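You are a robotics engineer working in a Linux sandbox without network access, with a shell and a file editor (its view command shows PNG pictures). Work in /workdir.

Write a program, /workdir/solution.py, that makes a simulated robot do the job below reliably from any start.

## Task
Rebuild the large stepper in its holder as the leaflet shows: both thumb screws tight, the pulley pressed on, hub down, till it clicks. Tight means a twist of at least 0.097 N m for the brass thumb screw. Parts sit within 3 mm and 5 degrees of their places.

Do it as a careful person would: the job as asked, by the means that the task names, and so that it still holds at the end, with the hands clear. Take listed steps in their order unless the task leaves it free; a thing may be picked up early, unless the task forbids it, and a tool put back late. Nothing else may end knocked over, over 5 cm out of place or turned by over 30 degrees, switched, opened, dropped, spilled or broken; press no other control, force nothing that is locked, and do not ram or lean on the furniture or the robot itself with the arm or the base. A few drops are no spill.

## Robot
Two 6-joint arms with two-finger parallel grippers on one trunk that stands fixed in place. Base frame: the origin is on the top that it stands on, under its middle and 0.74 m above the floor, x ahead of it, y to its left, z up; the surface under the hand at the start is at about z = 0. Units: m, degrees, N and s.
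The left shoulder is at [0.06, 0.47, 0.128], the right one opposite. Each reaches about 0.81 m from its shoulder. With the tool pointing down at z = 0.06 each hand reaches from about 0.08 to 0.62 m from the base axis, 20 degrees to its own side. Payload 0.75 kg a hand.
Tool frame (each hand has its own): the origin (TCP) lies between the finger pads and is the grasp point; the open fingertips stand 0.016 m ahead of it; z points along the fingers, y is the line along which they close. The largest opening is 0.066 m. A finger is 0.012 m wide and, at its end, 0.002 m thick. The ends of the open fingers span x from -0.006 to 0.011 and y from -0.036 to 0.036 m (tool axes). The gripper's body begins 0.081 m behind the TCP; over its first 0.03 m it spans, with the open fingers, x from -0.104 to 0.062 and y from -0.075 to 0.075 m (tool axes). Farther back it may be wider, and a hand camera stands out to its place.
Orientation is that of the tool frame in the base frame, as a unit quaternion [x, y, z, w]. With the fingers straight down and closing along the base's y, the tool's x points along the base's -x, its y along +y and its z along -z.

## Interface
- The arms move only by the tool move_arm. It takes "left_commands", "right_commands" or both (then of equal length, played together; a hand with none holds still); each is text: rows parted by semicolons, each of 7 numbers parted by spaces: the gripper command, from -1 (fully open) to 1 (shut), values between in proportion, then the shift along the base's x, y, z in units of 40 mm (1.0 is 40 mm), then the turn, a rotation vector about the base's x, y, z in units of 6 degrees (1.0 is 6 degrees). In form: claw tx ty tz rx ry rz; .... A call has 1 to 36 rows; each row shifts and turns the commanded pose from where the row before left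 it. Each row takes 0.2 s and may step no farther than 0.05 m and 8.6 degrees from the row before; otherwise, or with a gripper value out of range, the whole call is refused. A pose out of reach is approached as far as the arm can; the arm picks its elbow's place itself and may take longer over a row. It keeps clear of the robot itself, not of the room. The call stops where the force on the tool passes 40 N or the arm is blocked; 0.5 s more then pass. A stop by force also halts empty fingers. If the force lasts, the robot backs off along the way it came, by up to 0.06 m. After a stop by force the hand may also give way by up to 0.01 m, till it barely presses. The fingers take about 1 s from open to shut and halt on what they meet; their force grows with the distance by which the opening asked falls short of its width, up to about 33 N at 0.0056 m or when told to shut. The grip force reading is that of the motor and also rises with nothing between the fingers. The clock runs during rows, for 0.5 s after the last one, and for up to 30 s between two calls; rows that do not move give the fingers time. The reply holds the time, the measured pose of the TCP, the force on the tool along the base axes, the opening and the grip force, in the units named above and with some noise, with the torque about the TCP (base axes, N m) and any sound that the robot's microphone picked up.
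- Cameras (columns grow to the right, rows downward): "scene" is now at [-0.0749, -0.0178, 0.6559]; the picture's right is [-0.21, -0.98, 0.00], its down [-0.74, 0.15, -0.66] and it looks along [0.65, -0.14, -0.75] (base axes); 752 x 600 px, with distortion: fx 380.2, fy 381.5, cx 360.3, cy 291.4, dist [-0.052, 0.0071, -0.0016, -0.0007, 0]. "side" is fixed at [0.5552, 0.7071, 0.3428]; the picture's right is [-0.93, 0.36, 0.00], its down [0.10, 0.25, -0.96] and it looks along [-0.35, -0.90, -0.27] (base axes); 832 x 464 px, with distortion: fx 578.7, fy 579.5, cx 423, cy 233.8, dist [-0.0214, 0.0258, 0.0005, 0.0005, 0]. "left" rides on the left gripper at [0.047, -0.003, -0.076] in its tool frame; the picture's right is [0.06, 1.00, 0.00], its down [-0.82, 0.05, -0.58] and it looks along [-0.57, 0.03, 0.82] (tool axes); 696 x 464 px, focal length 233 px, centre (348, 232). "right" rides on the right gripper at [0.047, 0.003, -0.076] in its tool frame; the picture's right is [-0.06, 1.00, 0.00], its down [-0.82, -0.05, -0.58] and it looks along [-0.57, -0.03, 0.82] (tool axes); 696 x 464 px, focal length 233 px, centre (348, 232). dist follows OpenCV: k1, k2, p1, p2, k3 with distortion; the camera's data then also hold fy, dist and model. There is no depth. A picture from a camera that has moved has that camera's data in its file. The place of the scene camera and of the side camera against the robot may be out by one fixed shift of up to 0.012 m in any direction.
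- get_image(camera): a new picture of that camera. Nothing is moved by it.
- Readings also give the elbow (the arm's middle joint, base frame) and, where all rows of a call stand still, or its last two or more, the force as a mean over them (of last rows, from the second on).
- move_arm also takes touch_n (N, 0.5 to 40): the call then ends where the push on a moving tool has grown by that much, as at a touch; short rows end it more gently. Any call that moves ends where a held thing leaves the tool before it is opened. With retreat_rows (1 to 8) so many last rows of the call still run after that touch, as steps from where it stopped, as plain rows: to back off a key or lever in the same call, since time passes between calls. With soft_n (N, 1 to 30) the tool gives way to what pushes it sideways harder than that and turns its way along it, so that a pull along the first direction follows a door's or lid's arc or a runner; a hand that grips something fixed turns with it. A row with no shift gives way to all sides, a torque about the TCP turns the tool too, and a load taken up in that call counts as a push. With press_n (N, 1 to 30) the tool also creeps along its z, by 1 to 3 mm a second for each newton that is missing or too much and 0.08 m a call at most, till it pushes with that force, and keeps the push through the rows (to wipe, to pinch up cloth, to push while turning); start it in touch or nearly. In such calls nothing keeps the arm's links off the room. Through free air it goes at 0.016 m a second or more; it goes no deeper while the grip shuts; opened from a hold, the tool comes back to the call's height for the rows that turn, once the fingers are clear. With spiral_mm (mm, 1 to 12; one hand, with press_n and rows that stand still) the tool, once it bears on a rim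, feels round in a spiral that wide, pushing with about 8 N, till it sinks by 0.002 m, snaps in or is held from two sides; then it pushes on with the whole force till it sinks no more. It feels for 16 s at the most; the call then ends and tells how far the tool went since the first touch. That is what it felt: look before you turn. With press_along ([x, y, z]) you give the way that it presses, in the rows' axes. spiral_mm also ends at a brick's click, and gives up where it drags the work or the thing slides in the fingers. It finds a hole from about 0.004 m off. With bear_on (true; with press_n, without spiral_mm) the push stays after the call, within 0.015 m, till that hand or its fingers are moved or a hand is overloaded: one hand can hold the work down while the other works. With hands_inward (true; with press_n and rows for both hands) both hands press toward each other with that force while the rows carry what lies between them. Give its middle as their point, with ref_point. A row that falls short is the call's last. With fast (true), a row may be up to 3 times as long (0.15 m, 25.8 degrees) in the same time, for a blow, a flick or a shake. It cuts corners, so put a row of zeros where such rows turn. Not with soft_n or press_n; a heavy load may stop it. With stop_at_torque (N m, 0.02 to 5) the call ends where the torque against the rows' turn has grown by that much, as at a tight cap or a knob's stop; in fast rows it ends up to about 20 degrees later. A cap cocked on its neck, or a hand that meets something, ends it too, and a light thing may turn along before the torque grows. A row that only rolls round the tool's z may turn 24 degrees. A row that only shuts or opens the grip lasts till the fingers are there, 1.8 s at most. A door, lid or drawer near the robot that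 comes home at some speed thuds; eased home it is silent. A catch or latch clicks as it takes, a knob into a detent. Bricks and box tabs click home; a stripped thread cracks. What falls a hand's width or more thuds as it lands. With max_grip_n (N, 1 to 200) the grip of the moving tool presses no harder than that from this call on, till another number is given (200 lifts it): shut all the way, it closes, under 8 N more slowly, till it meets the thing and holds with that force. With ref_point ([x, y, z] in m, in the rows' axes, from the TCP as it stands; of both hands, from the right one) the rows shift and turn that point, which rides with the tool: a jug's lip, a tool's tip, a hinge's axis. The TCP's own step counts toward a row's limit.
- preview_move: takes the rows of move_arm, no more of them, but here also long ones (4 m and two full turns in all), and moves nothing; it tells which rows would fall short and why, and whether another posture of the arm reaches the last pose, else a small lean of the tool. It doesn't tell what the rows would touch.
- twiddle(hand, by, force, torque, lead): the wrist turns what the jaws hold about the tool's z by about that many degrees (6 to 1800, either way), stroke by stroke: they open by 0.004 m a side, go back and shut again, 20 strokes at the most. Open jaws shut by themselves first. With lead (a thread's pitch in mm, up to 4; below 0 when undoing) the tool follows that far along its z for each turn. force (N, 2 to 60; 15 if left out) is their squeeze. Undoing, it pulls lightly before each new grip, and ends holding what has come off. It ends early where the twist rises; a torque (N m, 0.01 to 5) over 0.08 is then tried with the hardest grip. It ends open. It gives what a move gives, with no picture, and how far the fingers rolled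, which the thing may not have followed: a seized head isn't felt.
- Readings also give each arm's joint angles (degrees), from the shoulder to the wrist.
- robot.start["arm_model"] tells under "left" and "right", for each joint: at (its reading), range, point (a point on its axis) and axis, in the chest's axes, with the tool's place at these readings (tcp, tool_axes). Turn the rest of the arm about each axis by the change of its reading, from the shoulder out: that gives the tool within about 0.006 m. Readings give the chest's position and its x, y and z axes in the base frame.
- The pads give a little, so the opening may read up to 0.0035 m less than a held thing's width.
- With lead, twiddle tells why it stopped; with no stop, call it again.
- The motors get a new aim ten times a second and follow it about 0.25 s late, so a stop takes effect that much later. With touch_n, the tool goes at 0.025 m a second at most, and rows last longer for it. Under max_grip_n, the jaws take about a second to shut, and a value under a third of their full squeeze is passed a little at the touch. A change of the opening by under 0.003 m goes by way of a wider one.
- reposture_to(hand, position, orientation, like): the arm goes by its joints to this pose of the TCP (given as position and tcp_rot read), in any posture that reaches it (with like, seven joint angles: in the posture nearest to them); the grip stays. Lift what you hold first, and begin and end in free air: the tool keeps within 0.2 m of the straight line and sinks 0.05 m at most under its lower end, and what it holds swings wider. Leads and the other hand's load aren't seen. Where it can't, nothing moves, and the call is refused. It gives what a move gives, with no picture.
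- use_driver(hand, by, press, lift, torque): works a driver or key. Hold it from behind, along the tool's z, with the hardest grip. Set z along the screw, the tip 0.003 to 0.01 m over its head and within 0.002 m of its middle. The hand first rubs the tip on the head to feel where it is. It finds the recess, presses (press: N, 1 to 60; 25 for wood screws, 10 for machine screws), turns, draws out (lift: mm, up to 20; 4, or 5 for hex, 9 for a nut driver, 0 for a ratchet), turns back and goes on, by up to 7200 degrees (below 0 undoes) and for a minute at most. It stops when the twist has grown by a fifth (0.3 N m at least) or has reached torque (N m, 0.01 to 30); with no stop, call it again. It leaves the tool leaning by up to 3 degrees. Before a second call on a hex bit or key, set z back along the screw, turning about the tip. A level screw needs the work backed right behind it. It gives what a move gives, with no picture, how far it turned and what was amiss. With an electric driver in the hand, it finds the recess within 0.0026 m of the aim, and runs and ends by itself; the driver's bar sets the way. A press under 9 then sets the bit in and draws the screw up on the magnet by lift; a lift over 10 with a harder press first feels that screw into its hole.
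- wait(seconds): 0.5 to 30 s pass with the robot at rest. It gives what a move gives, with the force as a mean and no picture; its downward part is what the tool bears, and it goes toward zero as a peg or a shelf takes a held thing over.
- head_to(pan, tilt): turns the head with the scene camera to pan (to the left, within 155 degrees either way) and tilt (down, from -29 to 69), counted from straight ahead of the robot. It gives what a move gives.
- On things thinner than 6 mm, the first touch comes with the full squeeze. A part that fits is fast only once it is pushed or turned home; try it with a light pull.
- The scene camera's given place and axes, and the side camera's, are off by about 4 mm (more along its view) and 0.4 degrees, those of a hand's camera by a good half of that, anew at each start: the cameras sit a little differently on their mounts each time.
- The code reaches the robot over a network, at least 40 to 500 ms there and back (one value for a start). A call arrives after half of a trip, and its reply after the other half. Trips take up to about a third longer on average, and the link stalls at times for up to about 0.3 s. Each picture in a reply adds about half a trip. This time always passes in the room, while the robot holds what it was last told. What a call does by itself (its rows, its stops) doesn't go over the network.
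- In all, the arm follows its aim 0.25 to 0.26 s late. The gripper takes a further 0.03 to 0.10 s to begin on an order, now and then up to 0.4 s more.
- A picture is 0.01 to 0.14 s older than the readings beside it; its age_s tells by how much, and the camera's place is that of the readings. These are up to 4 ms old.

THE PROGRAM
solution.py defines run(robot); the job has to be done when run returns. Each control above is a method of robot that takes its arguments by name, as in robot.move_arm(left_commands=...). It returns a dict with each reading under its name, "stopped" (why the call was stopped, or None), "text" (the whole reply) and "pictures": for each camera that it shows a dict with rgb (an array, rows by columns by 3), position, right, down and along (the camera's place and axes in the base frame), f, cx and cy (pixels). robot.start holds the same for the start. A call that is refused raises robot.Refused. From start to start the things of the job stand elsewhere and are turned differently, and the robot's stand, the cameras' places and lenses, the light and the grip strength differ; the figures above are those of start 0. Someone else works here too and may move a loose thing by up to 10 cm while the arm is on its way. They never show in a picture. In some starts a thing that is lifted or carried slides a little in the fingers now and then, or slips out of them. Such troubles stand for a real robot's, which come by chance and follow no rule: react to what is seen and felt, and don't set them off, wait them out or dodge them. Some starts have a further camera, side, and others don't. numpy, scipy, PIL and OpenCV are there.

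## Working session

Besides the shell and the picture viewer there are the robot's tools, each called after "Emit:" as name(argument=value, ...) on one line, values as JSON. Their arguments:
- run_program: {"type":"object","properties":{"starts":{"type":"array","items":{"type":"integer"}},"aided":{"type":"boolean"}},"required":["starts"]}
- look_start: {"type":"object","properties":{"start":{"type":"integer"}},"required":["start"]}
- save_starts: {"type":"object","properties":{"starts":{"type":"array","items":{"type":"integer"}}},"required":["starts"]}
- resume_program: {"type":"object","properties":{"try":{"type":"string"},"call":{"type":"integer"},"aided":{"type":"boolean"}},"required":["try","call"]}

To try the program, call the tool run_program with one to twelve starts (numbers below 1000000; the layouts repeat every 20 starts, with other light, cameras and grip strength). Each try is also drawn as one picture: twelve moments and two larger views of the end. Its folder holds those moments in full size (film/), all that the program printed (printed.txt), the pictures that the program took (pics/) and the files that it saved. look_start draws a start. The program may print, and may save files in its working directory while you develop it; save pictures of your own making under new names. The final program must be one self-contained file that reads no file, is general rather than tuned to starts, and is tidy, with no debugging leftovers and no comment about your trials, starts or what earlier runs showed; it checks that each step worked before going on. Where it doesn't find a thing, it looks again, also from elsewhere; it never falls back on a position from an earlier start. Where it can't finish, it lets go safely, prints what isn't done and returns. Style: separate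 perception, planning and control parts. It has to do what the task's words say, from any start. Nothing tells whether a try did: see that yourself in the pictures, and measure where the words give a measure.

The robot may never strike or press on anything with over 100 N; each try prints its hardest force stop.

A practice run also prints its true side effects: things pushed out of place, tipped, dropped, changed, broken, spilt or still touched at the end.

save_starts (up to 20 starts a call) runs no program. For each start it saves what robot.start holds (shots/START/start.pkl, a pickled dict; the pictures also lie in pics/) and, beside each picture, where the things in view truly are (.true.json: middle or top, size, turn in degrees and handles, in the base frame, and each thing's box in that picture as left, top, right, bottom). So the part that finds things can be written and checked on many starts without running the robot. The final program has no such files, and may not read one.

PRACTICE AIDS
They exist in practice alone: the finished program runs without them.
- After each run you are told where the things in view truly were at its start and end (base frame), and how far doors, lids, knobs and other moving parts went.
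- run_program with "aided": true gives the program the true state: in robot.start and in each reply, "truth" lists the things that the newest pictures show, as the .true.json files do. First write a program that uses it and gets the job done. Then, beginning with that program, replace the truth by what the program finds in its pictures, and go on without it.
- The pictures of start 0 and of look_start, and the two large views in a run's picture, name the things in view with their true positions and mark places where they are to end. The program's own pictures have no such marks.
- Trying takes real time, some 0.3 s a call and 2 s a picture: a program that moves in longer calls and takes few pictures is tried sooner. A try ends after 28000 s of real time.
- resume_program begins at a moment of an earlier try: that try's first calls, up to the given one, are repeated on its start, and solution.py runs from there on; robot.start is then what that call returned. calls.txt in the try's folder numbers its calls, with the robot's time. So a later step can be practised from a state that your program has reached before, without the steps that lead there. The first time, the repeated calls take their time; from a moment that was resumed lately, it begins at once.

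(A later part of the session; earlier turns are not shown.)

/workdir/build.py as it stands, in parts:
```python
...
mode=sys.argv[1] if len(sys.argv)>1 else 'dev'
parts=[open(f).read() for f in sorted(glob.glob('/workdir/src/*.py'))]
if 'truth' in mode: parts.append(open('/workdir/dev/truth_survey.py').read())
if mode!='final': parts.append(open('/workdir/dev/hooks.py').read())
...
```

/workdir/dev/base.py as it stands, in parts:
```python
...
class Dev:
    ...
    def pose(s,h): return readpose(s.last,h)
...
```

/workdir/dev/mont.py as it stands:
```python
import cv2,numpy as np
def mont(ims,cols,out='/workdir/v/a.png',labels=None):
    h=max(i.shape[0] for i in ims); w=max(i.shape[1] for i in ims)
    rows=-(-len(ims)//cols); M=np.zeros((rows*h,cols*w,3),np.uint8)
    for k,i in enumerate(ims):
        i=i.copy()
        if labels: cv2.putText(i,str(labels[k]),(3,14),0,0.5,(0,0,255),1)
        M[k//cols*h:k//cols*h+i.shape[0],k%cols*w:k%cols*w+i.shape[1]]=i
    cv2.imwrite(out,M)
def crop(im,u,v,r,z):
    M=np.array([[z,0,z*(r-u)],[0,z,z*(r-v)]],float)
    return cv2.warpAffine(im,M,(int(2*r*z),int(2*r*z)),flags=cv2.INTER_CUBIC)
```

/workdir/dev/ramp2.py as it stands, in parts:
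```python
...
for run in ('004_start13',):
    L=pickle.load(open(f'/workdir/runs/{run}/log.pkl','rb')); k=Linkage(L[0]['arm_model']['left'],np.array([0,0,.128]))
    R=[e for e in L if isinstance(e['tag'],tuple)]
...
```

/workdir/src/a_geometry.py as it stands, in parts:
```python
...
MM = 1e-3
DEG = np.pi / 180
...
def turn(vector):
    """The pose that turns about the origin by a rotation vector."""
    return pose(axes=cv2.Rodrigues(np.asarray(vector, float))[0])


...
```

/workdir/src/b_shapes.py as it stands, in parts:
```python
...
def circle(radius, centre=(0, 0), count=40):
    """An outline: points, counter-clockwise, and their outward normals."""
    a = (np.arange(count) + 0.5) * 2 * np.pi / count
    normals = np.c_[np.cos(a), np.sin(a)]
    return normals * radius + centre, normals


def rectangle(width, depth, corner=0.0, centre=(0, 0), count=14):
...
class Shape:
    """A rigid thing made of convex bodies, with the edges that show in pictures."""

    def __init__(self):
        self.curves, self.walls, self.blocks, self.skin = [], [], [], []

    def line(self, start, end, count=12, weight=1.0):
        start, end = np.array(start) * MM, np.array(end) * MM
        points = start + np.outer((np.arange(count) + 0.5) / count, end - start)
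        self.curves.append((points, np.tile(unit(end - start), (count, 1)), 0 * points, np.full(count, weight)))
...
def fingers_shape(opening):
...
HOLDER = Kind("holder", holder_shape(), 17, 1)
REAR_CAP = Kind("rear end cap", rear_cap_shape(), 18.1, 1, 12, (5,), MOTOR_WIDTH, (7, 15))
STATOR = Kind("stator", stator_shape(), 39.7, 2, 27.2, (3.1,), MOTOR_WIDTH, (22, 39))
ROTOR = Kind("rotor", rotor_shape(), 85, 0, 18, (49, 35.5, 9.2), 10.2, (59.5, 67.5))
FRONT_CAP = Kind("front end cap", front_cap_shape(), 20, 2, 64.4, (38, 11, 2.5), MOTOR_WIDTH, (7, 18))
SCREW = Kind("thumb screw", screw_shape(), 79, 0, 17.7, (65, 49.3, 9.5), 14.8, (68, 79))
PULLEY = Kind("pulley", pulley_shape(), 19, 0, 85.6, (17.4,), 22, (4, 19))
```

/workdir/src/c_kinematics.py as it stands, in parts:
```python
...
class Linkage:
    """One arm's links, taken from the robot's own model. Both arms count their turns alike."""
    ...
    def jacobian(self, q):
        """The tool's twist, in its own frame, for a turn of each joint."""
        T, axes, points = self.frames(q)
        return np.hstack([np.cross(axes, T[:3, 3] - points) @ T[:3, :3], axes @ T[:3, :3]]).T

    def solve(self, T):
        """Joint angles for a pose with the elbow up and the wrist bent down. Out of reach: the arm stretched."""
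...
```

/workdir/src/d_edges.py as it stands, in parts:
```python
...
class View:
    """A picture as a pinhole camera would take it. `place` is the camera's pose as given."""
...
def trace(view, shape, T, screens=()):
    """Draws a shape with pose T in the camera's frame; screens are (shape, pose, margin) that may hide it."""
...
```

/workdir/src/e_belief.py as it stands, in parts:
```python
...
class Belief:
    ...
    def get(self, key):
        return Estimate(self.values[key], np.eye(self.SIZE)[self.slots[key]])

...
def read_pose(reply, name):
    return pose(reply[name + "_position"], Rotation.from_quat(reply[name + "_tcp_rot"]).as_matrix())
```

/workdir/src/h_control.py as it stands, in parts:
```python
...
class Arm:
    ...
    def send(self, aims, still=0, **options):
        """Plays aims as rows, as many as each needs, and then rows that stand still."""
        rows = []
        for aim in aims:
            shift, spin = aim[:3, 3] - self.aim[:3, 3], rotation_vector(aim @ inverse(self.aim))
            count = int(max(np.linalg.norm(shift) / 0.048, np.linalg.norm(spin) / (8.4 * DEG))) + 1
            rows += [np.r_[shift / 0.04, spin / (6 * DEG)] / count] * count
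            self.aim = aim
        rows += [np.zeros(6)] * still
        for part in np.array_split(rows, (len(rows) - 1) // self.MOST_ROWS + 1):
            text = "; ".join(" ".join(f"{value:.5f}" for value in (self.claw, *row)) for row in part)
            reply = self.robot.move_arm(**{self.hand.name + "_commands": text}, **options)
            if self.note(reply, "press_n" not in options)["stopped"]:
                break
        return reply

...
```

```bash
cd /workdir; grep -v "vis   0" runs/006_start14/printed.txt | cut -c1-170 | head -190
```

```text
[  1     2]  move l pos [330.6 300.4 254.1] lag [-0.29 -0.75  1.08  0.96 -0.78 -0.12] F [5.3, -3.8, 3.2] open 66.1
[  2     5]  move r pos [ 331.1 -298.3  247.5] lag [ 0.22  0.26 -0.26  0.12  0.06  0.25] F [-3.6, -2.9, -2.5] open 66.1
[  3     5] == install ['rear end cap']
[  3     5] PLAN rear end cap left tilt 0 cost 1.20 yaw 0 [-53.  -0. 131.   0.  49. -30.]
[  4     8]  move l pos [334.6  25.4 147.7] lag [-0.61 -0.16 -0.04  1.33 -1.22  0.07] F [-6.7, 11.7, -4.3] open 66.1
[  5     8]    l holder        sup 0.80 vis 209 sur 1.6 ok  d[ 9.1 -3.3 -2.6 -0.2 -2.4 -1.5]
[  6    12]  move l pos [359.4  39.7 128.8] lag [-0.    0.92 -1.17  0.69  0.55 -0.56] F [-1.0, -0.2, 2.7] open 66.1
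[  7    12]    l holder        sup 0.78 vis 222 sur 1.0 ok  d[-1.1  0.6 -0.8  0.3  0.   0.1]
[  8    15]  move l pos [347.5  29.9  99.7] lag [-0.62  0.81 -0.72  1.05 -0.07 -0.19] F [0.4, -1.6, 3.6] open 66.1
[  9    15]    l holder        sup 0.81 vis 248 sur 1.0 ok  d[ 0.3  0.6  0.4 -0.2  0.1  0.1]
[  9    15] == inspect ['rear end cap']
[ 10    18]  move l pos [245.4 225.5 102.5] lag [-0.45  0.81  0.5   1.07 -1.06 -1.09] F [0.1, -0.8, 2.8] open 66.1
[ 11    18]    l rear end cap  sup 0.82 vis 211 sur 0.7 ok  d[-0.1 -2.5  1.9  0.6  0.2 -0.1]
[ 11    18] PLAN rear end cap left tilt 0 cost 1.20 yaw 0 [-54.  -1. 132.  -1.  47. -29.]
[ 11    18] == pick ['rear end cap']
[ 12    22]  move l pos [227.2 242.9  66.1] lag [-0.65  1.76 -0.04  0.62 -0.94 -0.94] F [0.3, 1.4, 3.4] open 66.1
[ 13    22]    l rear end cap  sup 0.88 vis 224 sur 0.6 ok  d[-0.3  0.2 -0.3 -0.2 -0.1  0.1]
[ 13    22]  steer [-0.37  2.45 -2.86 -0.96 -0.13  0.2 ]
[ 14    23]  move l pos [228.1 244.8  61.4] lag [-0.26  1.74 -1.05  0.73 -0.67 -0.55] F [-3.2, 3.0, -0.3] open 66.1
[ 15    23]    l rear end cap  sup 0.88 vis 228 sur 0.4 ok  d[ 0.1 -0.1  0.1 -0.   0.1 -0. ]
[ 15    23]  steer [ 1.85  2.63  2.14  0.26  0.05 -0.28]
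[ 16    24]  move l pos [228.2 243.9  61.4] lag [-0.74  1.72 -1.02  0.73 -0.5  -0.54] F [-2.1, 4.1, -0.1] open 66.1
[ 17    24]    l rear end cap  sup 0.89 vis 229 sur 0.9 ok  d[-0.1  0.2  0.1 -0.1  0.   0. ]
[ 17    24]  steer [ 0.92  2.35  2.18  0.1  -0.07  0.15]
[ 18    25]  move l pos [229.5 242.7  62.3] lag [-0.25  1.68 -1.18  0.75 -0.49 -1.17] F [-3.3, 2.9, -1.2] open 66.1
[ 19    25]    l rear end cap  sup 0.87 vis 229 sur 0.9 ok  d[ 0.2  0.1  0.1  0.   0.1 -0. ]
[ 20    27]  move l pos [230.6 241.8  34.3] lag [-0.26  1.79 -0.4   0.68 -0.51 -1.01] F [-0.5, 0.0, 2.6] open 66.1
[ 21    27]    l rear end cap  sup 0.83 vis 236 sur 0.6 ok  d[-0.1  0.2 -0.3 -0.  -0.1  0.1]
[ 22    29]  move l pos [230.8 242.4  34.1] lag [-0.39  1.75 -0.43  0.68 -0.44 -0.89] F [-1.8, -0.2, 3.9] open 56.2
[ 23    31]  move l pos [232.2 241.1  66.6] lag [-0.41  0.57 -0.85  0.6  -0.53 -0.74] F [1.2, 0.1, -4.3] open 56.2
[ 24    31]    l rear end cap  sup 0.84 vis 226 sur 0.5 ok  d[-0.7 -0.2 -0.  -0.1 -0.1  0.3] seat[-187.4 -125.2   31.4    0.4   -0.3  -18.7]
[ 24    31] == set_in ['rear end cap']
[ 25    35]  move l pos [339.6  47.5  42.3] lag [-0.31  1.51 -1.63  0.19  0.67 -0.52] F [1.3, -0.6, 4.9] open 56.2
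[ 26    35]    l rear end cap  sup 0.82 vis 226 sur 0.2 ok  d[-0.  -0.   0.1  0.1  0.1 -0.1] seat[-1.1 -4.2  6.8  0.1  0.6 -0.2]
[ 27    35]    l rear end cap  sup 0.82 vis 226 sur 0.1 ok  d[-0.  0.  0. -0.  0.  0.] seat[-1.1 -4.2  6.7  0.   0.6 -0.2]
[ 27    35]    l holder        sup 0.82 vis 102 sur 1.1 ok  d[-0.4  0.1  0.2 -0.5 -0.   0.1]
[ 28    37]  move l pos [343.8  46.8  40. ] lag [ 0.19  1.18 -2.25  0.15  0.73  0.11] F [-6.4, 7.4, -0.8] open 56.2
[ 29    37]    l rear end cap  sup 0.81 vis 226 sur 0.4 ok  d[ 0.   0.  -0.  -0.1  0.   0. ] seat[-0.6  0.1  4.6 -0.3  0.2  0.2]
[ 29    37]    l holder        sup 0.82 vis 114 sur 1.2 ok  d[-0.2  0.3  0.3 -0.   0.1 -0. ]
[ 29    37]  steer [ 0.45  0.2   3.14  0.24 -0.15 -0.18]
[ 30    38]  move l pos [343.5  46.4  40.1] lag [-0.33 -0.33 -2.25  0.21  0.83  0.21] F [0.3, -0.3, -5.3] open 56.2
[ 31    38]    l rear end cap  sup 0.82 vis 226 sur 0.4 ok  d[ 0.   0.  -0.  -0.1  0.   0. ] seat[-0.  -0.2  4.8 -0.2  0.2  0.1]
[ 31    38]    l holder        sup 0.83 vis 114 sur 0.8 ok  d[ 0.1 -0.1  0.1 -0.   0.  -0. ]
[ 31    38]  steer [ 0.1   0.14  2.8   0.12 -0.18 -0.1 ]
[ 32    40]  move l pos [343.7  46.2  40.4] lag [-0.32 -0.37 -2.11  0.21  0.73  0.21] F [-0.1, -1.3, -4.5] open 56.2
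[ 33    40]    l rear end cap  sup 0.82 vis 226 sur 0.3 ok  d[ 0.   0.  -0.  -0.1  0.   0. ] seat[ 0.2 -0.1  5.1 -0.1  0.2  0.1]
[ 33    40]    l holder        sup 0.81 vis 113 sur 0.3 ok  d[ 0.   0.   0.1 -0.  -0.   0. ]
[ 33    40]  steer [-0.16  0.08  2.41  0.09 -0.15 -0.08]
[ 34    41]  move l pos [343.2  46.8  39.9] lag [-0.25 -0.28 -1.71  0.04  0.87  0.1 ] F [6.0, -7.0, -2.6] open 56.2
[ 35    41]    l rear end cap  sup 0.80 vis 226 sur 0.2 ok  d[ 0.  0. -0. -0.  0.  0.] seat[-0.3 -0.7  4.4  0.   0.3 -0.1]
[ 35    41]    l holder        sup 0.83 vis 114 sur 0.8 ok  d[-0.  -0.2  0.  -0.   0.  -0. ]
[ 35    41]  steer [ 0.29  0.58  3.09 -0.05 -0.27  0.07]
[ 36    42]  move l pos [344.5  45.2  43.3] lag [ 0.24 -0.28 -1.78  0.04  0.45  0.07] F [-0.6, -1.9, -2.8] open 56.2
[ 37    42]    l rear end cap  sup 0.82 vis 226 sur 0.4 ok  d[-0.  -0.  -0.  -0.1  0.   0. ] seat[ 1.4  1.2  8.1  0.2  0.  -0.1]
[ 37    42]    l holder        sup 0.76 vis 116 sur 1.7 ok  d[ 0.3  0.5  0.   0.  -0.1 -0. ]
[ 38    44]  move l pos [345.8  43.3  41.4] lag [ 0.25  1.75 -0.71 -0.06 -0.22  0.11] F [-3.2, 3.8, 13.8] open 56.2
[ 39    44]    l rear end cap  sup 0.82 vis 227 sur 0.6 ok  d[-0.1  0.   0.1  0.5  0.2  0.1] seat[ 3.   2.5  6.1  0.9 -0.2  0. ]
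[ 39    44]    l holder        sup 0.79 vis 108 sur 1.0 ok  d[-0.1 -0.2 -0.2 -0.   0.  -0. ]
[ 40    46]  move l pos [344.9  45.   42.1] lag [ 0.25 -0.17 -1.31 -0.02  0.93  0.08] F [5.6, -7.9, 1.0] open 56.2
[ 41    46]    l rear end cap  sup 0.82 vis 226 sur 0.6 ok  d[-0.   0.   0.   0.2  0.1  0. ] seat[ 1.7  1.5  6.7  0.6 -0.2 -0.1]
[ 41    46]    l holder        sup 0.77 vis 115 sur 0.5 ok  d[-0.1  0.1  0.1 -0.  -0.   0. ]
[ 41    46]  steer [-1.74 -1.42  0.95 -0.61  0.18  0.12]
[ 42    48]  move l pos [343.6  46.6  41.9] lag [ 0.24 -0.08 -1.5   0.04  0.82 -0.04] F [1.3, -0.9, -2.3] open 56.2
[ 43    48]    l rear end cap  sup 0.83 vis 226 sur 0.5 ok  d[ 0.   0.   0.   0.1 -0.  -0. ] seat[-0.1 -0.   7.   0.2  0.2  0.4]
[ 43    48]    l holder        sup 0.81 vis 113 sur 1.0 ok  d[ 0.  -0.1  0.3 -0.   0.   0. ]
[ 44    50]  move l pos [343.5  46.6  36.1] lag [ 0.22  1.5  -1.23  0.15  0.27 -0.12] F [-2.5, 4.0, 7.8] open 56.2
[ 45    50]    l rear end cap  sup 0.81 vis 225 sur 0.9 ok  d[ 0.1  0.1  0.3  0.5 -0.3 -0.1] seat[ 0.1 -0.4  1.2  0.7 -0.2  0.4]
[ 45    50]    l holder        sup 0.84 vis 113 sur 1.1 ok  d[ 0.  -0.1 -0.4  0.  -0.   0. ]
[ 46    52]  move l pos [343.5  46.5  36. ] lag [ 0.24  1.75 -1.02  0.13 -0.07  0.01] F [0.5, -2.0, 13.5] open 56.2
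[ 47    52]    l rear end cap  sup 0.81 vis 227 sur 1.0 ok  d[-0.  -0.   0.2 -0.1  0.2 -0. ] seat[ 0.2 -0.2  1.3  0.7 -0.2  0.4]
[ 47    52]    l holder        sup 0.83 vis 112 sur 0.4 ok  d[ 0.1 -0.  -0.1  0.  -0.  -0. ]
[ 47    52] == let_go ['rear end cap']
[ 48    53]  move l pos [343.5  46.5  36. ] lag [ 0.21  1.81 -1.13  0.2   0.07 -0.04] F [0.7, -1.7, 13.7] open 56.2
[ 49    54]  move l pos [343.3  46.7  36.1] lag [ 0.24  1.81 -1.11  0.13 -0.05  0.02] F [-1.3, 0.4, 0.1] open 66.1
[ 50    54]    l holder        sup 0.84 vis 120 sur 0.4 ok  d[ 0.  -0.1  0.1  0.   0.  -0. ]
[ 50    54]    l rear end cap  sup 0.82 vis 235 sur 0.8 ok  d[ 0.4 -0.   0.4 -0.1  0.2 -0. ] seat[ 0.1 -0.4  1.6  0.6  0.1  0.4]
[ 51    57]  move l pos [343.4  48.1  62.3] lag [ 0.14 -0.43 -2.22  0.16  0.97  0.04] F [0.1, -0.3, -4.1] open 66.1
[ 52    57]    l holder        sup 0.83 vis 149 sur 0.9 ok  d[-0.2  0.3 -0.1 -0.1 -0.   0. ]
[ 52    57]    l rear end cap  sup 0.82 vis 218 sur 0.8 ok  d[-0.   0.   0.1 -0.   0.2  0. ] seat[ 0.1 -0.3  1.7  0.5  0.4  0.5]
[ 52    57] == install ['stator']
[ 52    57] PLAN stator left tilt 0 cost 0.07 yaw 180 [-42.  22.  96.  -2.  61. -48.]
[ 52    57] == inspect ['stator']
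[ 53    60]  move l pos [393.1 162.  116.9] lag [-0.45  0.71 -0.08  1.33 -0.66 -0.61] F [0.4, -1.7, 2.6] open 66.1
[ 54    60]    l stator        sup 0.83 vis 147 sur 0.5 ok  d[ 0.5 -1.5  0.3  1.2  1.7 -0.6]
[ 54    60] PLAN stator left tilt 0 cost 0.07 yaw 180 [-42.  21.  97.  -1.  61. -48.]
[ 54    60] == pick ['stator']
[ 55    64]  move l pos [375.5 176.1  84.6] lag [-0.24  1.11 -0.66  0.36  0.06 -0.37] F [1.3, -0.3, 3.0] open 66.1
[ 56    64]    l stator        sup 0.83 vis 164 sur 0.6 ok  d[ 0.1  0.1  0.5 -0.2 -0.1 -0. ]
[ 57    66]  move l pos [377.7 179.1  49.2] lag [ 0.17  1.47 -1.11  0.07  0.49 -0.01] F [0.2, -0.1, 2.4] open 66.1
[ 58    66]    l stator        sup 0.85 vis 172 sur 0.8 ok  d[-0.1  0.1  0.   0.1  0.2 -0.2]
[ 58    66]  steer [ 0.38  1.25 -0.58 -0.07 -0.17 -0.04]
[ 59    68]  move l pos [377.6 178.9  48.5] lag [ 0.17  1.34 -1.06 -0.21  0.19  0.25] F [-1.1, 0.2, 2.6] open 66.1
[ 60    68]    l stator        sup 0.85 vis 172 sur 0.4 ok  d[ 0.   0.   0.1  0.   0.  -0.1]
[ 61    69]  move l pos [377.4 178.7  48.3] lag [ 0.14  1.32 -1.08 -0.02  0.23  0.24] F [-3.6, 2.6, 4.8] open 56.2
[ 62    71]  move l pos [375.8 179.7  71.4] lag [ 0.05 -0.84 -1.8   0.28  0.49 -0.  ] F [0.9, -0.5, -7.4] open 56.2
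[ 63    71]    l stator        sup 0.87 vis 172 sur 0.6 ok  d[-0.1 -0.9 -0.  -0.1  0.1  0.1] seat[-135.4   24.8    3.5   -1.1   -0.7  -79.9]
[ 63    71] == set_in ['stator']
[ 64    77]  move l pos [338.5  42.5  78.2] lag [-0.73 -0.66  0.9   1.47 -1.76 -0.87] F [0.8, -0.3, -1.1] open 56.2
[ 65    77]    l stator        sup 0.81 vis 172 sur 0.4 ok  d[-0.  -0.2 -0.3 -0.3 -0.1  0.1] seat[-0.1 -1.5 10.9 -1.5  0.7  0.2]
[ 66    77]    l stator        sup 0.81 vis 172 sur 0.2 ok  d[-0.  -0.  -0.  -0.1  0.   0. ] seat[-0.2 -1.4 10.7 -1.5  0.7  0.2]
[ 66    77]    l holder        sup 0.84 vis  82 sur 0.8 ok  d[ 0.4 -0.5 -0.   0.2  0.1 -0. ]
[ 66    77]    l rear end cap  sup 0.73 vis  26 sur 1.4 ok  d[-0.4  0.  -0.1  0.   0.1  0. ] seat[-0.3 -0.4  1.5  0.6  0.4  0.5]
[ 67    78] STOP stopped in row 2 (left hand): the force on the tool changed by as much as was asked; the commanded pose now lies on the row's line, as far along as th
[ 67    78]  move l pos [338.5  45.2  70.3] lag [0. 0. 0. 0. 0. 0.] F [-5.6, 8.4, -2.4] open 56.2
[ 68    78]    l stator        sup 0.78 vis 172 sur 0.3 ok  d[-0.  -0.  -0.  -0.   0.1 -0. ] seat[-2.4 -1.1  3.2 -0.7  0.4 -0.2]
[ 68    78]    l holder        sup 0.81 vis  85 sur 0.7 ok  d[ 0.  -0.  -0.1  0.   0.2 -0.1]
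[ 68    78]    l rear end cap  sup 0.86 vis   9 sur 2.0 BAD d[-0.5 -0.  -0.1  0.   0.  -0. ] seat[-0.5 -0.4  1.5  0.6  0.4  0.5]
[ 68    78]  steer [-2.46 -1.08  2.34 -0.77  0.28  0.13]
[ 69    80]  move l pos [341.5  38.2  75.5] lag [-0.2  -2.01  0.28  0.13 -0.24 -0.12] F [3.9, -5.0, -5.9] open 56.2
[ 70    80]    l stator        sup 0.83 vis 172 sur 0.6 ok  d[ 0.1  0.   0.   0.  -0.1 -0. ] seat[ 5.5  4.3  8.3  2.1 -0.7 -0.2]
[ 70    80]    l holder        sup 0.84 vis  65 sur 0.8 ok  d[0.2 0.1 0.2 0.1 0.  0.1]
[ 70    80]    l rear end cap  sup 0.79 vis  53 sur 3.0 ok  d[-0.7 -0.   0.1 -0.  -0.4 -0.2] seat[-0.7 -0.4  1.7  0.5 -0.   0.3]
[ 70    80]  steer [ 5.89  4.43 -2.17  2.02 -0.46  0.15]
[ 71    81]  move l pos [340.5  44.3  72.7] lag [ 0.05 -2.15  1.09  0.09 -0.21 -0.01] F [5.2, -10.4, -4.2] open 56.2
[ 72    81]    l stator        sup 0.80 vis 172 sur 0.2 ok  d[-0. -0.  0. -0.  0.  0.] seat[-0.7  1.2  5.4 -0.  -0.1  0. ]
[ 72    81]    l holder        sup 0.85 vis  88 sur 1.1 ok  d[ 0.3 -0.3 -0.   0.   0.1  0. ]
[ 72    81]    l rear end cap  sup 0.82 vis  12 sur 0.8 BAD d[-0.2  0.  -0.  -0.   0.1  0. ] seat[-0.4 -0.3  1.6  0.5  0.2  0.4]
[ 72    81]  steer [-1.05  1.46  0.15 -0.03 -0.12 -0.02]
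[ 73    82]  move l pos [338.1  45.2  71.9] lag [ 0.   -2.13  0.9   0.3  -0.51 -0.09] F [5.2, -7.2, -6.0] open 56.2
[ 74    82]    l stator        sup 0.78 vis 172 sur 0.1 ok  d[ 0. -0.  0.  0. -0. -0.] seat[-1.6 -1.5  4.4 -0.8 -0.1 -0. ]
[ 74    82]    l holder        sup 0.80 vis  88 sur 0.6 ok  d[ 0.  -0.  -0.2  0.1  0.  -0. ]
[ 74    82]    l rear end cap  sup 0.87 vis  11 sur 1.1 BAD d[-0.3 -0.  -0.1  0.   0.  -0. ] seat[-0.5 -0.3  1.6  0.6  0.2  0.4]
[ 74    82]  steer [-1.59 -1.5   1.12 -0.87 -0.15 -0.03]
[ 75    84]  move l pos [338.8  44.   72.2] lag [ 0.05 -2.1   0.88  0.23 -0.74 -0.03] F [4.2, -8.3, -5.0] open 56.2
[ 76    84]    l stator        sup 0.79 vis 172 sur 0.1 ok  d[ 0. -0. -0.  0.  0. -0.] seat[-0.2 -0.2  5.  -0.6 -0.5  0. ]
[ 76    84]    l holder        sup 0.82 vis  88 sur 1.5 ok  d[ 0.2  0.4  0.1  0.1  0.  -0. ]
[ 76    84]    l rear end cap  sup 0.85 vis  27 sur 1.0 ok  d[-0.2 -0.  -0.  -0.  -0.   0. ] seat[-0.4 -0.4  1.6  0.5  0.1  0.5]
[ 77    86]  move l pos [339.6  44.2  67.4] lag [-0.03 -0.09  1.05  0.17 -0.74 -0.12] F [1.8, -3.0, 5.0] open 56.2
[ 78    86]    l stator        sup 0.78 vis 179 sur 0.6 ok  d[ 0.2  0.2  0.1  0.3 -0.5 -0. ] seat[-0.3  0.1  0.2 -0.6 -0.3 -0. ]
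[ 78    86]    l holder        sup 0.80 vis  85 sur 0.4 ok  d[-0.1 -0.1 -0.1  0.   0.  -0. ]
[ 78    86]    l rear end cap  sup 0.82 vis  13 sur 0.9 BAD d[-0.2  0.  -0.  -0.   0.1 -0. ] seat[-0.5 -0.3  1.6  0.5  0.2  0.4]
[ 79    87]  move l pos [339.7  44.1  67.4] lag [-0.06 -0.13  1.43  0.27 -1.33 -0.19] F [2.8, -4.5, 8.4] open 56.2
[ 80    87]    l stator        sup 0.77 vis 179 sur 0.6 ok  d[ 0.   0.  -0.   0.  -0.1  0. ] seat[-0.2  0.2  0.2 -0.6 -0.4  0. ]
[ 80    87]    l holder        sup 0.82 vis  85 sur 0.6 ok  d[-0.1 -0.1 -0.   0.   0.  -0. ]
[ 80    87]    l rear end cap  sup 0.84 vis  12 sur 0.8 BAD d[-0.2  0.  -0.   0.   0.  -0. ] seat[-0.4 -0.3  1.6  0.5  0.2  0.4]
[ 80    87] == let_go ['stator']
[ 81    88]  move l pos [339.9  44.   67.4] lag [-0.06  0.02  1.16  0.23 -0.99 -0.18] F [3.6, -3.2, 9.3] open 56.2
[ 82    89]  move l pos [339.9  43.2  65. ] lag [-0.04 -0.02  0.73  0.3  -0.16 -0.12] F [0.7, -2.8, 2.7] open 66.1
[ 83    89]    l holder        sup 0.80 vis  84 sur 1.2 ok  d[ 0.2  0.2  0.3  0.  -0.  -0.1]
[ 83    89]    l rear end cap  sup 0.70 vis  29 sur 0.6 ok  d[-0.1  0.  -0.  -0.   0.1 -0.1] seat[-0.4 -0.3  1.6  0.5  0.3  0.4]
[ 83    89]    l stator        sup 0.73 vis 180 sur 4.2 ok  d[ 0.9  0.7  2.9  0.4 -0.5 -0. ] seat[-0.   0.3  0.2 -0.8 -0.5  0.1]
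[ 84    92]  move l pos [341.   41.5 109.1] lag [-0.06 -1.48  0.57  0.29 -0.26 -0.1 ] F [-0.9, 0.8, -3.8] open 66.1
[ 85    92]    l holder        sup 0.80 vis 114 sur 0.4 ok  d[ 0.  -0.1 -0.2 -0.1 -0.   0.1]
[ 85    92]    l rear end cap  sup 0.75 vis  25 sur 0.6 ok  d[-0.1 -0.  -0.   0.   0.1 -0. ] seat[-0.4 -0.3  1.6  0.6  0.4  0.4]
[ 85    92]    l stator        sup 0.84 vis 152 sur 1.0 ok  d[-0.1  0.3 -0.  -0.1  0.  -0.1] seat[ 0.1  0.1  0.  -0.7 -0.6 -0. ]
[ 85    92] == install ['rotor']
[ 85    92] PLAN rotor right tilt 20 cost 0.25 yaw 225 [53. 21. 91.  1. 48. -2.]
[ 86    96]  move l pos [329.6 298.7 256.3] lag [ 1.01 -1.24  1.99 -0.85 -0.85  0.74] F [4.4, -3.3, 1.6] open 66.1
[ 87   100]  move r pos [304.6  23.1 172.2] lag [ 0.2  -0.31 -0.48  0.54  0.04  0.2 ] F [-2.3, -8.5, -2.7] open 66.1
[ 88   100]    r holder        sup 0.82 vis 119 sur 0.6 ok  d[-0.9 -1.7 -2.4 -0.5 -0.1  1.3]
[ 88   100]    r rear end cap  sup 0.89 vis  72 sur 1.5 ok  d[ 0.3 -0.2 -0.  -0.   0.2  0. ] seat[ 0.  -0.6  1.6  0.5  0.5  0.4]
[ 88   100]    r stator        sup 0.92 vis 157 sur 1.2 ok  d[-0.2  0.3  0.1 -0.3 -0.  -0. ] seat[ 0.3  0.   0.2 -0.4 -0.5 -0. ]
[ 89   103]  move r pos [341.8  13.9 151.4] lag [ 0.07 -0.13 -0.9  -0.7   0.16  0.33] F [-5.5, -7.7, -2.2] open 66.1
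[ 90   103]    r holder        sup 0.85 vis 124 sur 0.9 ok  d[-0.7 -0.5 -0.1  0.3 -0.1  0.1]
[ 90   103]    r rear end cap  sup 0.90 vis  21 sur 1.7 ok  d[ 0.3  0.1 -0.2 -0.   0.2 -0. ] seat[ 0.  -0.3  1.4  0.5  0.6  0.4]
[ 90   103]    r stator        sup 0.88 vis 155 sur 1.2 ok  d[-0.2  0.2 -0.  -0.2 -0.1 -0.1] seat[ 0.3 -0.1  0.1 -0.5 -0.5 -0. ]
[ 91   106]  move r pos [336.6  49.8 131.8] lag [ 0.21 -0.84 -0.69 -0.02  0.88  0.37] F [5.1, 9.5, 2.0] open 66.1
[ 92   106]    r holder        sup 0.82 vis 113 sur 0.7 ok  d[-0.2  0.1 -0.3 -0.2 -0.1  0.2]
[ 92   106]    r rear end cap  sup 0.84 vis  56 sur 1.8 ok  d[ 0.4 -0.1  0.  -0.1  0.1 -0.2] seat[ 0.1 -0.4  1.6  0.5  0.5  0.2]
[ 92   106]    r stator        sup 0.80 vis 158 sur 1.5 ok  d[-0.1  0.2  0.2 -0.2  0.1 -0.2] seat[ 0.3 -0.1  0.3 -0.3 -0.7 -0.1]
[ 92   106] == inspect ['rotor']
[ 93   109]  move r pos [383.  -49.1 141.5] lag [-0.24 -1.02 -0.89  0.11  1.19 -0.03] F [7.3, 10.9, 1.3] open 66.1
[ 94   109]    r rotor         sup 0.76 vis  59 sur 0.3 ok  d[-1.   0.  -0.6  0.3  0.1  0. ]
[ 94   109] PLAN rotor right tilt 20 cost 0.25 yaw 225 [53. 21. 92.  1. 47. -3.]
[ 94   109] == pick ['rotor']
[ 95   112]  move r pos [366.4 -62.1 132.8] lag [ 0.18  0.41 -0.35 -0.1   0.55 -0.06] F [-0.4, -0.6, 2.8] open 30.0
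[ 96   112]    r rotor         sup 0.71 vis 103 sur 1.0 ok  d[ 0.3 -0.8  1.3  0.1 -0.1 -0. ]
[ 96   112]  steer [ 2.7  -1.43 -1.21 -0.05 -0.33 -0.12]
[ 97   113]  move r pos [366.2 -66.4 128.8] lag [ 0.21  0.22 -0.47 -0.09  0.5   0.55] F [-1.7, -3.1, 0.2] open 30.0
[ 98   113]    r rotor         sup 0.69 vis 106 sur 0.5 ok  d[ 0.1  0.   0.3  0.1 -0.1 -0. ]
[ 99   116]  move r pos [368.8 -66.4  87.5] lag [-0.03  0.27 -0.46 -0.31  0.45  0.33] F [1.2, 1.1, 2.2] open 30.0
[100   116]    r rotor         sup 0.67 vis 129 sur 1.7 ok  d[-0.1  1.2 -0.6  0.4 -0.1  0.1]
[100   116]  steer [-2.29  0.59 -0.57  0.3  -0.2   0.2 ]
[101   117]  move r pos [367.7 -65.8  87.5] lag [-0.03  0.26 -0.57 -0.02  0.41 -0.18] F [-0.9, -2.1, 1.2] open 30.0
[102   117]    r rotor         sup 0.72 vis 130 sur 1.3 ok  d[ 0.1 -0.1 -0.3  0.2  0.  -0. ]
[103   119]  move r pos [367.7 -65.6  87.6] lag [-0.05  0.25 -0.57 -0.01  0.42 -0.21] F [-0.4, -0.9, 3.1] open 9.5
[104   121]  move r pos [366.1 -66.7 112.4] lag [-0.08 -1.46 -1.39 -0.23  0.62  0.32] F [0.6, 0.9, -6.4] open 9.5
[105   121]    r rotor         sup 0.67 vis 112 sur 0.9 ok  d[ 0.4 -0.   0.8 -0.2  0.7  0.1] seat[-108.8  -33.7   15.5    0.9   -0.3    0.1]
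[105   121] == set_in ['rotor']
[106   124]  move r pos [334.4  47.4 162.2] lag [ 0.   -1.2  -0.14 -0.18  0.29  0.31] F [3.8, 6.4, -0.5] open 9.5
[107   124]    r rotor         sup 0.73 vis 113 sur 0.3 ok  d[-0.  -0.3  0.2  0.   0.1  0. ] seat[ 3.3  3.6 65.7 -0.3 -0.6  0. ]
[108   124]    r rotor         sup 0.73 vis 113 sur 0.2 ok  d[0. 0. 0. 0. 0. 0.] seat[ 3.2  3.6 65.7 -0.3 -0.6  0. ]
[108   124]    r holder        sup 0.85 vis  79 sur 0.4 ok  d[-0.1  0.2 -0.1  0.1  0.1  0.1]
[108   124]    r rear end cap  sup 0.87 vis  51 sur 1.6 ok  d[ 0.3 -0.1  0.1 -0.1  0.  -0.2] seat[ 0.1 -0.4  1.6  0.4  0.4  0.2]
[108   124]    r stator        sup 0.80 vis 134 sur 0.9 ok  d[-0.1  0.1  0.2  0.1  0.2  0. ] seat[ 0.3 -0.1  0.3 -0.6 -0.8  0.1]
[109   127]  move r pos [340.3  43.5 141. ] lag [-0.29 -0.11 -0.73  0.18  0.79 -0.33] F [-0.2, 0.0, 1.1] open 9.5
[110   127]    r rotor         sup 0.68 vis 105 sur 0.2 ok  d[-0.  0.  0. -0. -0. -0.] seat[-1.9 -2.1 44.9 -0.1  0.6 -0. ]
[110   127]    r holder        sup 0.82 vis  73 sur 0.7 ok  d[-0.3  0.3  0.1  0.1  0.   0.1]
[110   127]    r rear end cap  sup 0.87 vis  58 sur 1.3 ok  d[ 0.3 -0.1  0.  -0.1  0.  -0.1] seat[ 0.1 -0.5  1.5  0.4  0.4  0.2]
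[110   127]    r stator        sup 0.79 vis 135 sur 1.3 ok  d[-0.1  0.1  0.4 -0.   0.1 -0. ] seat[ 0.3 -0.1  0.5 -0.5 -0.7  0. ]
```

```bash
cd /workdir; cat > dev/lib.py <<'E'
import sys,glob,pickle,json,time; sys.path.insert(0,'/workdir/dev')
for _f in sorted(glob.glob('/workdir/src/*.py')): exec(compile(open(_f).read(),_f,'exec'))
from mont import *
np.set_printoptions(precision=2,suppress=True,linewidth=220)
KINDS={k.name:k for k in (HOLDER,REAR_CAP,STATOR,ROTOR,FRONT_CAP,SCREW,PULLEY)}
U6=np.r_[[MM]*3,[DEG]*3]
def load(run): return pickle.load(open(f'/workdir/runs/{run}/log.pkl','rb'))
def view_of(run,L,n,cam=None):
    cam=cam or list(L[n]['pictures'])[0]; c=dict(L[n]['pictures'][cam]); c['rgb']=cv2.imread(f'/workdir/runs/{run}/im%03d_%s.png'%(n,cam))[...,::-1]; return View(c)
def screens_of(d):
    return [(fingers_shape(d['opening']),d['tool'],.8*MM)]+[(KINDS[k].shape,T,0.) for k,T in d['others'] if np.linalg.norm(T[:3,3]-d['T'][:3,3])<.12]
def overlay(run,L,D,n,size=500,r=None,dots=True):
    v=view_of(run,L,n); ds=[(d,trace(v,KINDS[d['kind']].shape,d['T'],screens_of(d))) for d in D if d['n']==n]
    ds=[x for x in ds if len(x[1].pixels)]
    px=np.vstack([t.pixels for d,t in ds if d['kind']!='holder' or len(ds)==1] or [np.array([[0,0],[696,464]])]); c=(px.max(0)+px.min(0))/2
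    r=r or (px.max(0)-px.min(0)).max()/2+25; z=size/2/r
    im=crop((255*(v.rgb[...,::-1]/255)**0.7).astype(np.uint8),*c,r,z)
    for d,t in ds if dots else ():
        for p,w in zip(t.pixels,t.weights): cv2.circle(im,tuple(((p-c+r)*z*16).astype(int)),14,(0,255,0) if d['sup']>.55 else (0,0,255),-1,cv2.LINE_AA,4)
    return im
def rows_of(text): return np.array([[float(x) for x in r.split()] for r in text.split(';')])
def aims(L,h):
    """integrated commanded pose per call; segment number grows at each reset"""
    A=read_pose(L[0],h); seg=0
    for n,e in enumerate(L):
        t=e['kw'].get(h+'_commands'); mine=t or e['kw'].get('hand')==h
        if t:
            for r in rows_of(t): A=pose(A[:3,3]+r[1:4]*.04,(turn(r[4:]*6*DEG)@A)[:3,:3])
        if mine:
            if e['stopped'] or not t or 'press_n' in e['kw']: A=read_pose(e,h); seg+=1
            yield n,e,A,seg
def plot(series,out='/workdir/v/a.png',cols=3,W=520,H=300):
    ims=[]
    for title,x,y,c in series:
        im=np.full((H,W,3),255,np.uint8); x,y=np.array(x,float),np.array(y,float); x0,x1,y0,y1=x.min(),x.max(),y.min(),y.max()
        for a,b,k in zip(x,y,np.broadcast_to(c,x.shape)): cv2.circle(im,(int(10+(a-x0)/(x1-x0+1e-9)*(W-20)),int(H-10-(b-y0)/(y1-y0+1e-9)*(H-30))),2,[(200,0,0),(0,0,220),(0,150,0),(0,150,200),(150,0,150),(0,0,0)][int(k)%6],-1)
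        cv2.putText(im,'%s x[%.2f %.2f] y[%.2f %.2f]'%(title,x0,x1,y0,y1),(3,12),0,.45,(0,0,0),1); cv2.rectangle(im,(0,0),(W-1,H-1),(0,0,0)); ims.append(im)
    mont(ims,cols,out)
E
cat > dev/show.py <<'E'
from lib import *
run=sys.argv[1]; L,D=load(run); ns=[int(x) for x in sys.argv[2:] if x[0].isdigit()]
if 'full' in sys.argv: ims=[(255*(view_of(run,L,n).rgb[...,::-1]/255)**.7).clip(0,255).astype(np.uint8) for n in ns]
else: ims=[overlay(run,L,D,n,dots='raw' not in sys.argv,size=450 if len(ns)>4 else 600) for n in ns]
mont(ims,min(len(ims),4 if len(ns)>4 and 'full' not in sys.argv else 2),labels=ns)
E
cat > dev/tau.py <<'E'
from lib import *
S=[]
for run,h in (('006_start14','left'),('006_start14','right'),('006_start8','left')):
    L,D=load(run); k=Linkage(L[0]['arm_model'][h],np.array([0,0,.128])); R=[]
    for n,e,A,seg in aims(L,h):
        T=read_pose(e,h); q=k.solve(T); w=np.r_[np.array(e[h+'_contact_force'])@T[:3,:3],np.array(e[h+'_wrist_torque'])@T[:3,:3]]
        R.append(np.r_[(k.solve(A)-q)/DEG,-k.jacobian(q).T@w,seg])
    R=np.array(R); S+=[(f'{run} {h} j{j}',R[:,j],R[:,6+j],R[:,12]) for j in range(6)]
plot(S,cols=6,W=330,H=300)
E
python3 dev/tau.py
```

```text
(no output)
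```

View /workdir/v/a.png

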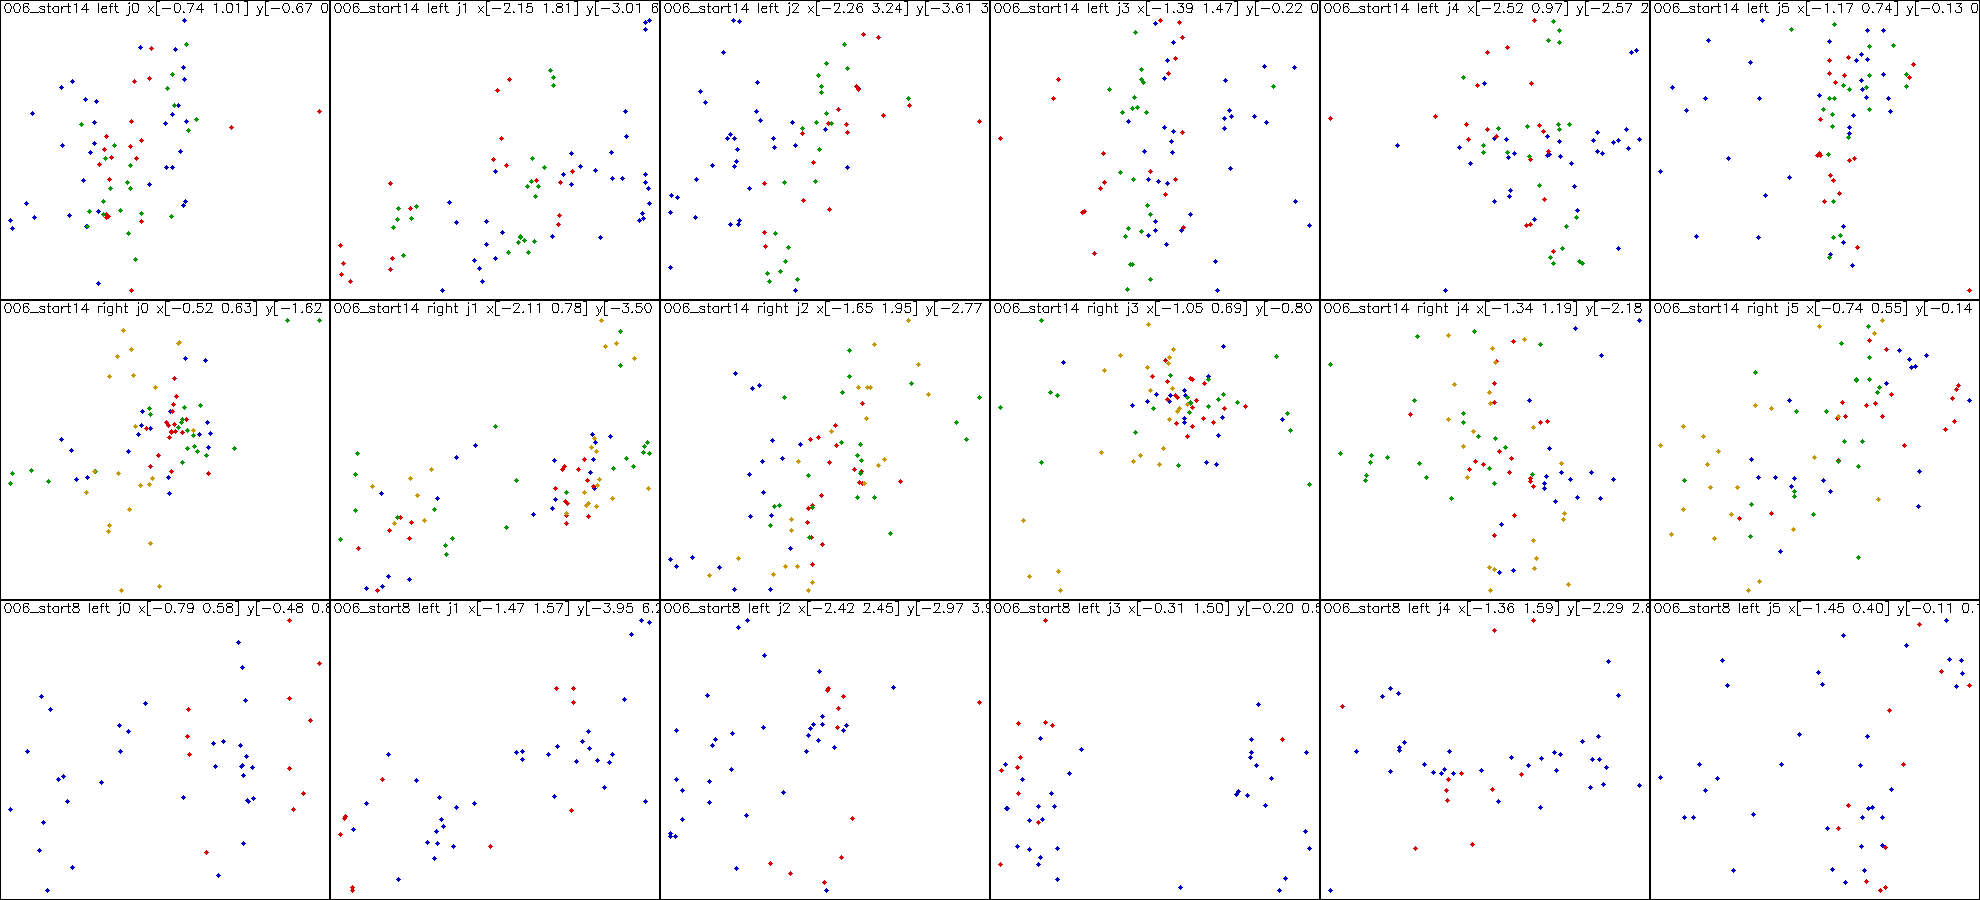

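```bash
cd /workdir; cat > dev/lagfit.py <<'E'
from lib import *
S=[]
def data(run,h):
    L,D=load(run); k=Linkage(L[0]['arm_model'][h],np.array([0,0,.128])); R=[]; qp=k.solve(read_pose(L[0],h)); Ap=read_pose(L[0],h); head=np.zeros(6)
    for n,e,A,seg in aims(L,h):
        T=read_pose(e,h); q=k.solve(T); t=e['kw'].get(h+'_commands'); B=Ap; qs=[k.solve(B)]
        if t:
            for r in rows_of(t): B=pose(B[:3,3]+r[1:4]*.04,(turn(r[4:]*6*DEG)@B)[:3,:3]); qs.append(k.solve(B))
        qs=np.array(qs); ok=np.zeros(6,bool)
        for j in range(6):
            d=qs[-1,j]-qs[::-1,j]; big=np.flatnonzero(np.abs(d)>1.0*DEG)
            if len(big): head[j]=np.sign(d[big[0]]); ok[j]=abs(q[j]-qp[j])>.3*DEG
        J=k.jacobian(q); Jv=T[:3,:3]@J[:3]; Ji=np.linalg.inv(J); M=np.c_[Ji[:,:3]@T[:3,:3].T*MM,Ji[:,3:]*DEG]/DEG
        R.append(dict(n=n,lag=(k.solve(A)-q)/DEG,head=head.copy(),ok=ok&(not e['stopped']),M=M,seg=seg,g=Jv[2],op=e[h+'_opening'],gf=e[h+'_grasp_force'],F=np.array(e[h+'_contact_force']),Jv=Jv,q=q,z=T[2,3],dq=(q-qp)/DEG,rows=len(qs)-1))
        qp=q; Ap=A
    return R
if __name__=='__main__':
  for run,h in (('006_start14','left'),('006_start14','right'),('006_start8','left'),('006_start8','right'),('006_start1','left')):
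    R=[r for r in data(run,h) if r['F'][2]<5 and r['gf']<10]; ns=max(r['seg'] for r in R)+1; A=[];b=[];jj=[];nn=[]
    for r in R:
        for j in np.flatnonzero(r['ok']):
            a=np.zeros(18+6*ns); a[j]=1; a[6+j]=r['head'][j]; a[12+j]=r['g'][j]; a[18+6*r['seg']:24+6*r['seg']]=r['M'][j]; A.append(a); b.append(r['lag'][j]); jj.append(j); nn.append(r['n'])
    A,b,jj,nn=map(np.array,(A,b,jj,nn)); pri=np.r_[[.1]*6,[1]*6,[.01,3,3,3,3,.01],np.tile([6,6,6,1,1,1],ns)]
    x=np.linalg.solve(A.T@A/.04+np.diag(1/pri**2),A.T@b/.04); res=b-A@x
    print(run,h,len(b),'\n c',x[:6],'h',x[6:12],'g',x[12:18],'\n d',x[18:].reshape(-1,6)[:3].ravel(),'\n rms',np.array([res[jj==j].std() for j in range(6)]))
    S+=[(f'{h} j{j}',nn[jj==j],res[jj==j],(A[jj==j,6+j]>0)) for j in range(6)]
  plot(S,cols=6,W=330,H=200)
E
python3 dev/lagfit.py; python3 - <<'E'
import pickle,numpy as np
for s in range(0,20,3):
    st=pickle.load(open(f'/workdir/shots/{s}/start.pkl','rb')); print([st[k] for k in('left_position','left_tcp_rot','right_position','right_tcp_rot')])
E
```

```text
006_start14 left 83 
 c [-0.02 -0.02 -0.01 -0.01 -0.05 -0.  ] h [0.24 0.63 0.41 0.05 0.06 0.18] g [ 0.    2.44  0.84  0.05  0.05 -0.  ] 
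 d [  1.63  -1.62  -7.59  -1.03   0.5    0.09  -2.15   3.29 -10.38   0.75   1.16  -0.02  -1.23   1.72  -9.12  -1.02   0.75  -0.15] 
 rms [0.1  0.2  0.21 0.06 0.17 0.12]
006_start14 right 59 
 c [ 0.06  0.01 -0.   -0.04  0.03  0.  ] h [0.25 0.54 0.32 0.04 0.19 0.25] g [ 0.    2.36 -0.1   0.15  0.79  0.  ] 
 d [ 0.78  0.06 -3.97 -0.04  0.84  0.24  0.    0.    0.    0.    0.    0.    0.39  0.16 -9.34  0.04  0.96 -0.01] 
 rms [0.08 0.16 0.14 0.07 0.12 0.13]
006_start8 left 59 
 c [-0.06  0.06 -0.01  0.   -0.02 -0.  ] h [ 0.22  0.81  0.39 -0.05  0.07  0.25] g [ 0.    2.26  0.45 -0.61  0.48 -0.  ] 
 d [  1.6   -1.    -5.89  -1.08   0.31   0.01  -0.1    3.28 -11.67  -1.01   0.95  -0.16] 
 rms [0.06 0.18 0.21 0.09 0.19 0.12]
006_start8 right 63 
 c [ 0.05  0.   -0.01 -0.01 -0.04  0.01] h [ 0.22  0.5   0.44 -0.04 -0.09  0.19] g [ 0.    1.65  1.12 -0.49  1.51 -0.  ] 
 d [ 1.77  0.88 -6.77  1.19  0.26 -0.12  0.    0.    0.    0.    0.    0.    0.    0.    0.    0.    0.    0.  ] 
 rms [0.09 0.09 0.13 0.08 0.15 0.14]
006_start1 left 87 
 c [-0.1  -0.03 -0.    0.04 -0.14 -0.  ] h [0.3  0.71 0.4  0.1  0.03 0.28] g [ 0.    2.53  0.76  0.54 -0.08  0.  ] 
 d [ 1.48 -0.06 -9.66 -1.17  1.   -0.1 ] 
 rms [0.16 0.17 0.32 0.1  0.25 0.23]
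[[0.3105, 0.1703, 0.2652], [0.002, 1.0, 0.008, -0.007], [0.2738, -0.0882, 0.2737], [-0.004, 1.0, -0.01, -0.006]]
[[0.3412, 0.0868, 0.209], [0.004, 1.0, 0.01, -0.007], [0.3348, -0.2507, 0.2754], [-0.003, 1.0, -0.006, -0.007]]
[[0.3425, 0.0832, 0.21], [0.003, 1.0, 0.01, -0.008], [0.3358, -0.2484, 0.2407], [-0.003, 1.0, -0.006, -0.008]]
[[0.3407, 0.088, 0.2101], [0.003, 1.0, 0.01, -0.008], [0.3698, -0.1928, 0.2117], [-0.002, 1.0, -0.007, -0.008]]
[[0.3775, 0.1775, 0.2099], [0.003, 1.0, 0.008, -0.009], [0.3273, -0.1281, 0.2103], [-0.004, 1.0, -0.009, -0.007]]
[[0.3294, 0.1264, 0.2109], [0.003, 1.0, 0.01, -0.007], [0.3944, -0.4693, 0.2025], [0.001, 1.0, -0.001, -0.01]]
[[0.3371, 0.1018, 0.2106], [0.003, 1.0, 0.01, -0.007], [0.3221, -0.1432, 0.2432], [-0.004, 1.0, -0.008, -0.007]]
```

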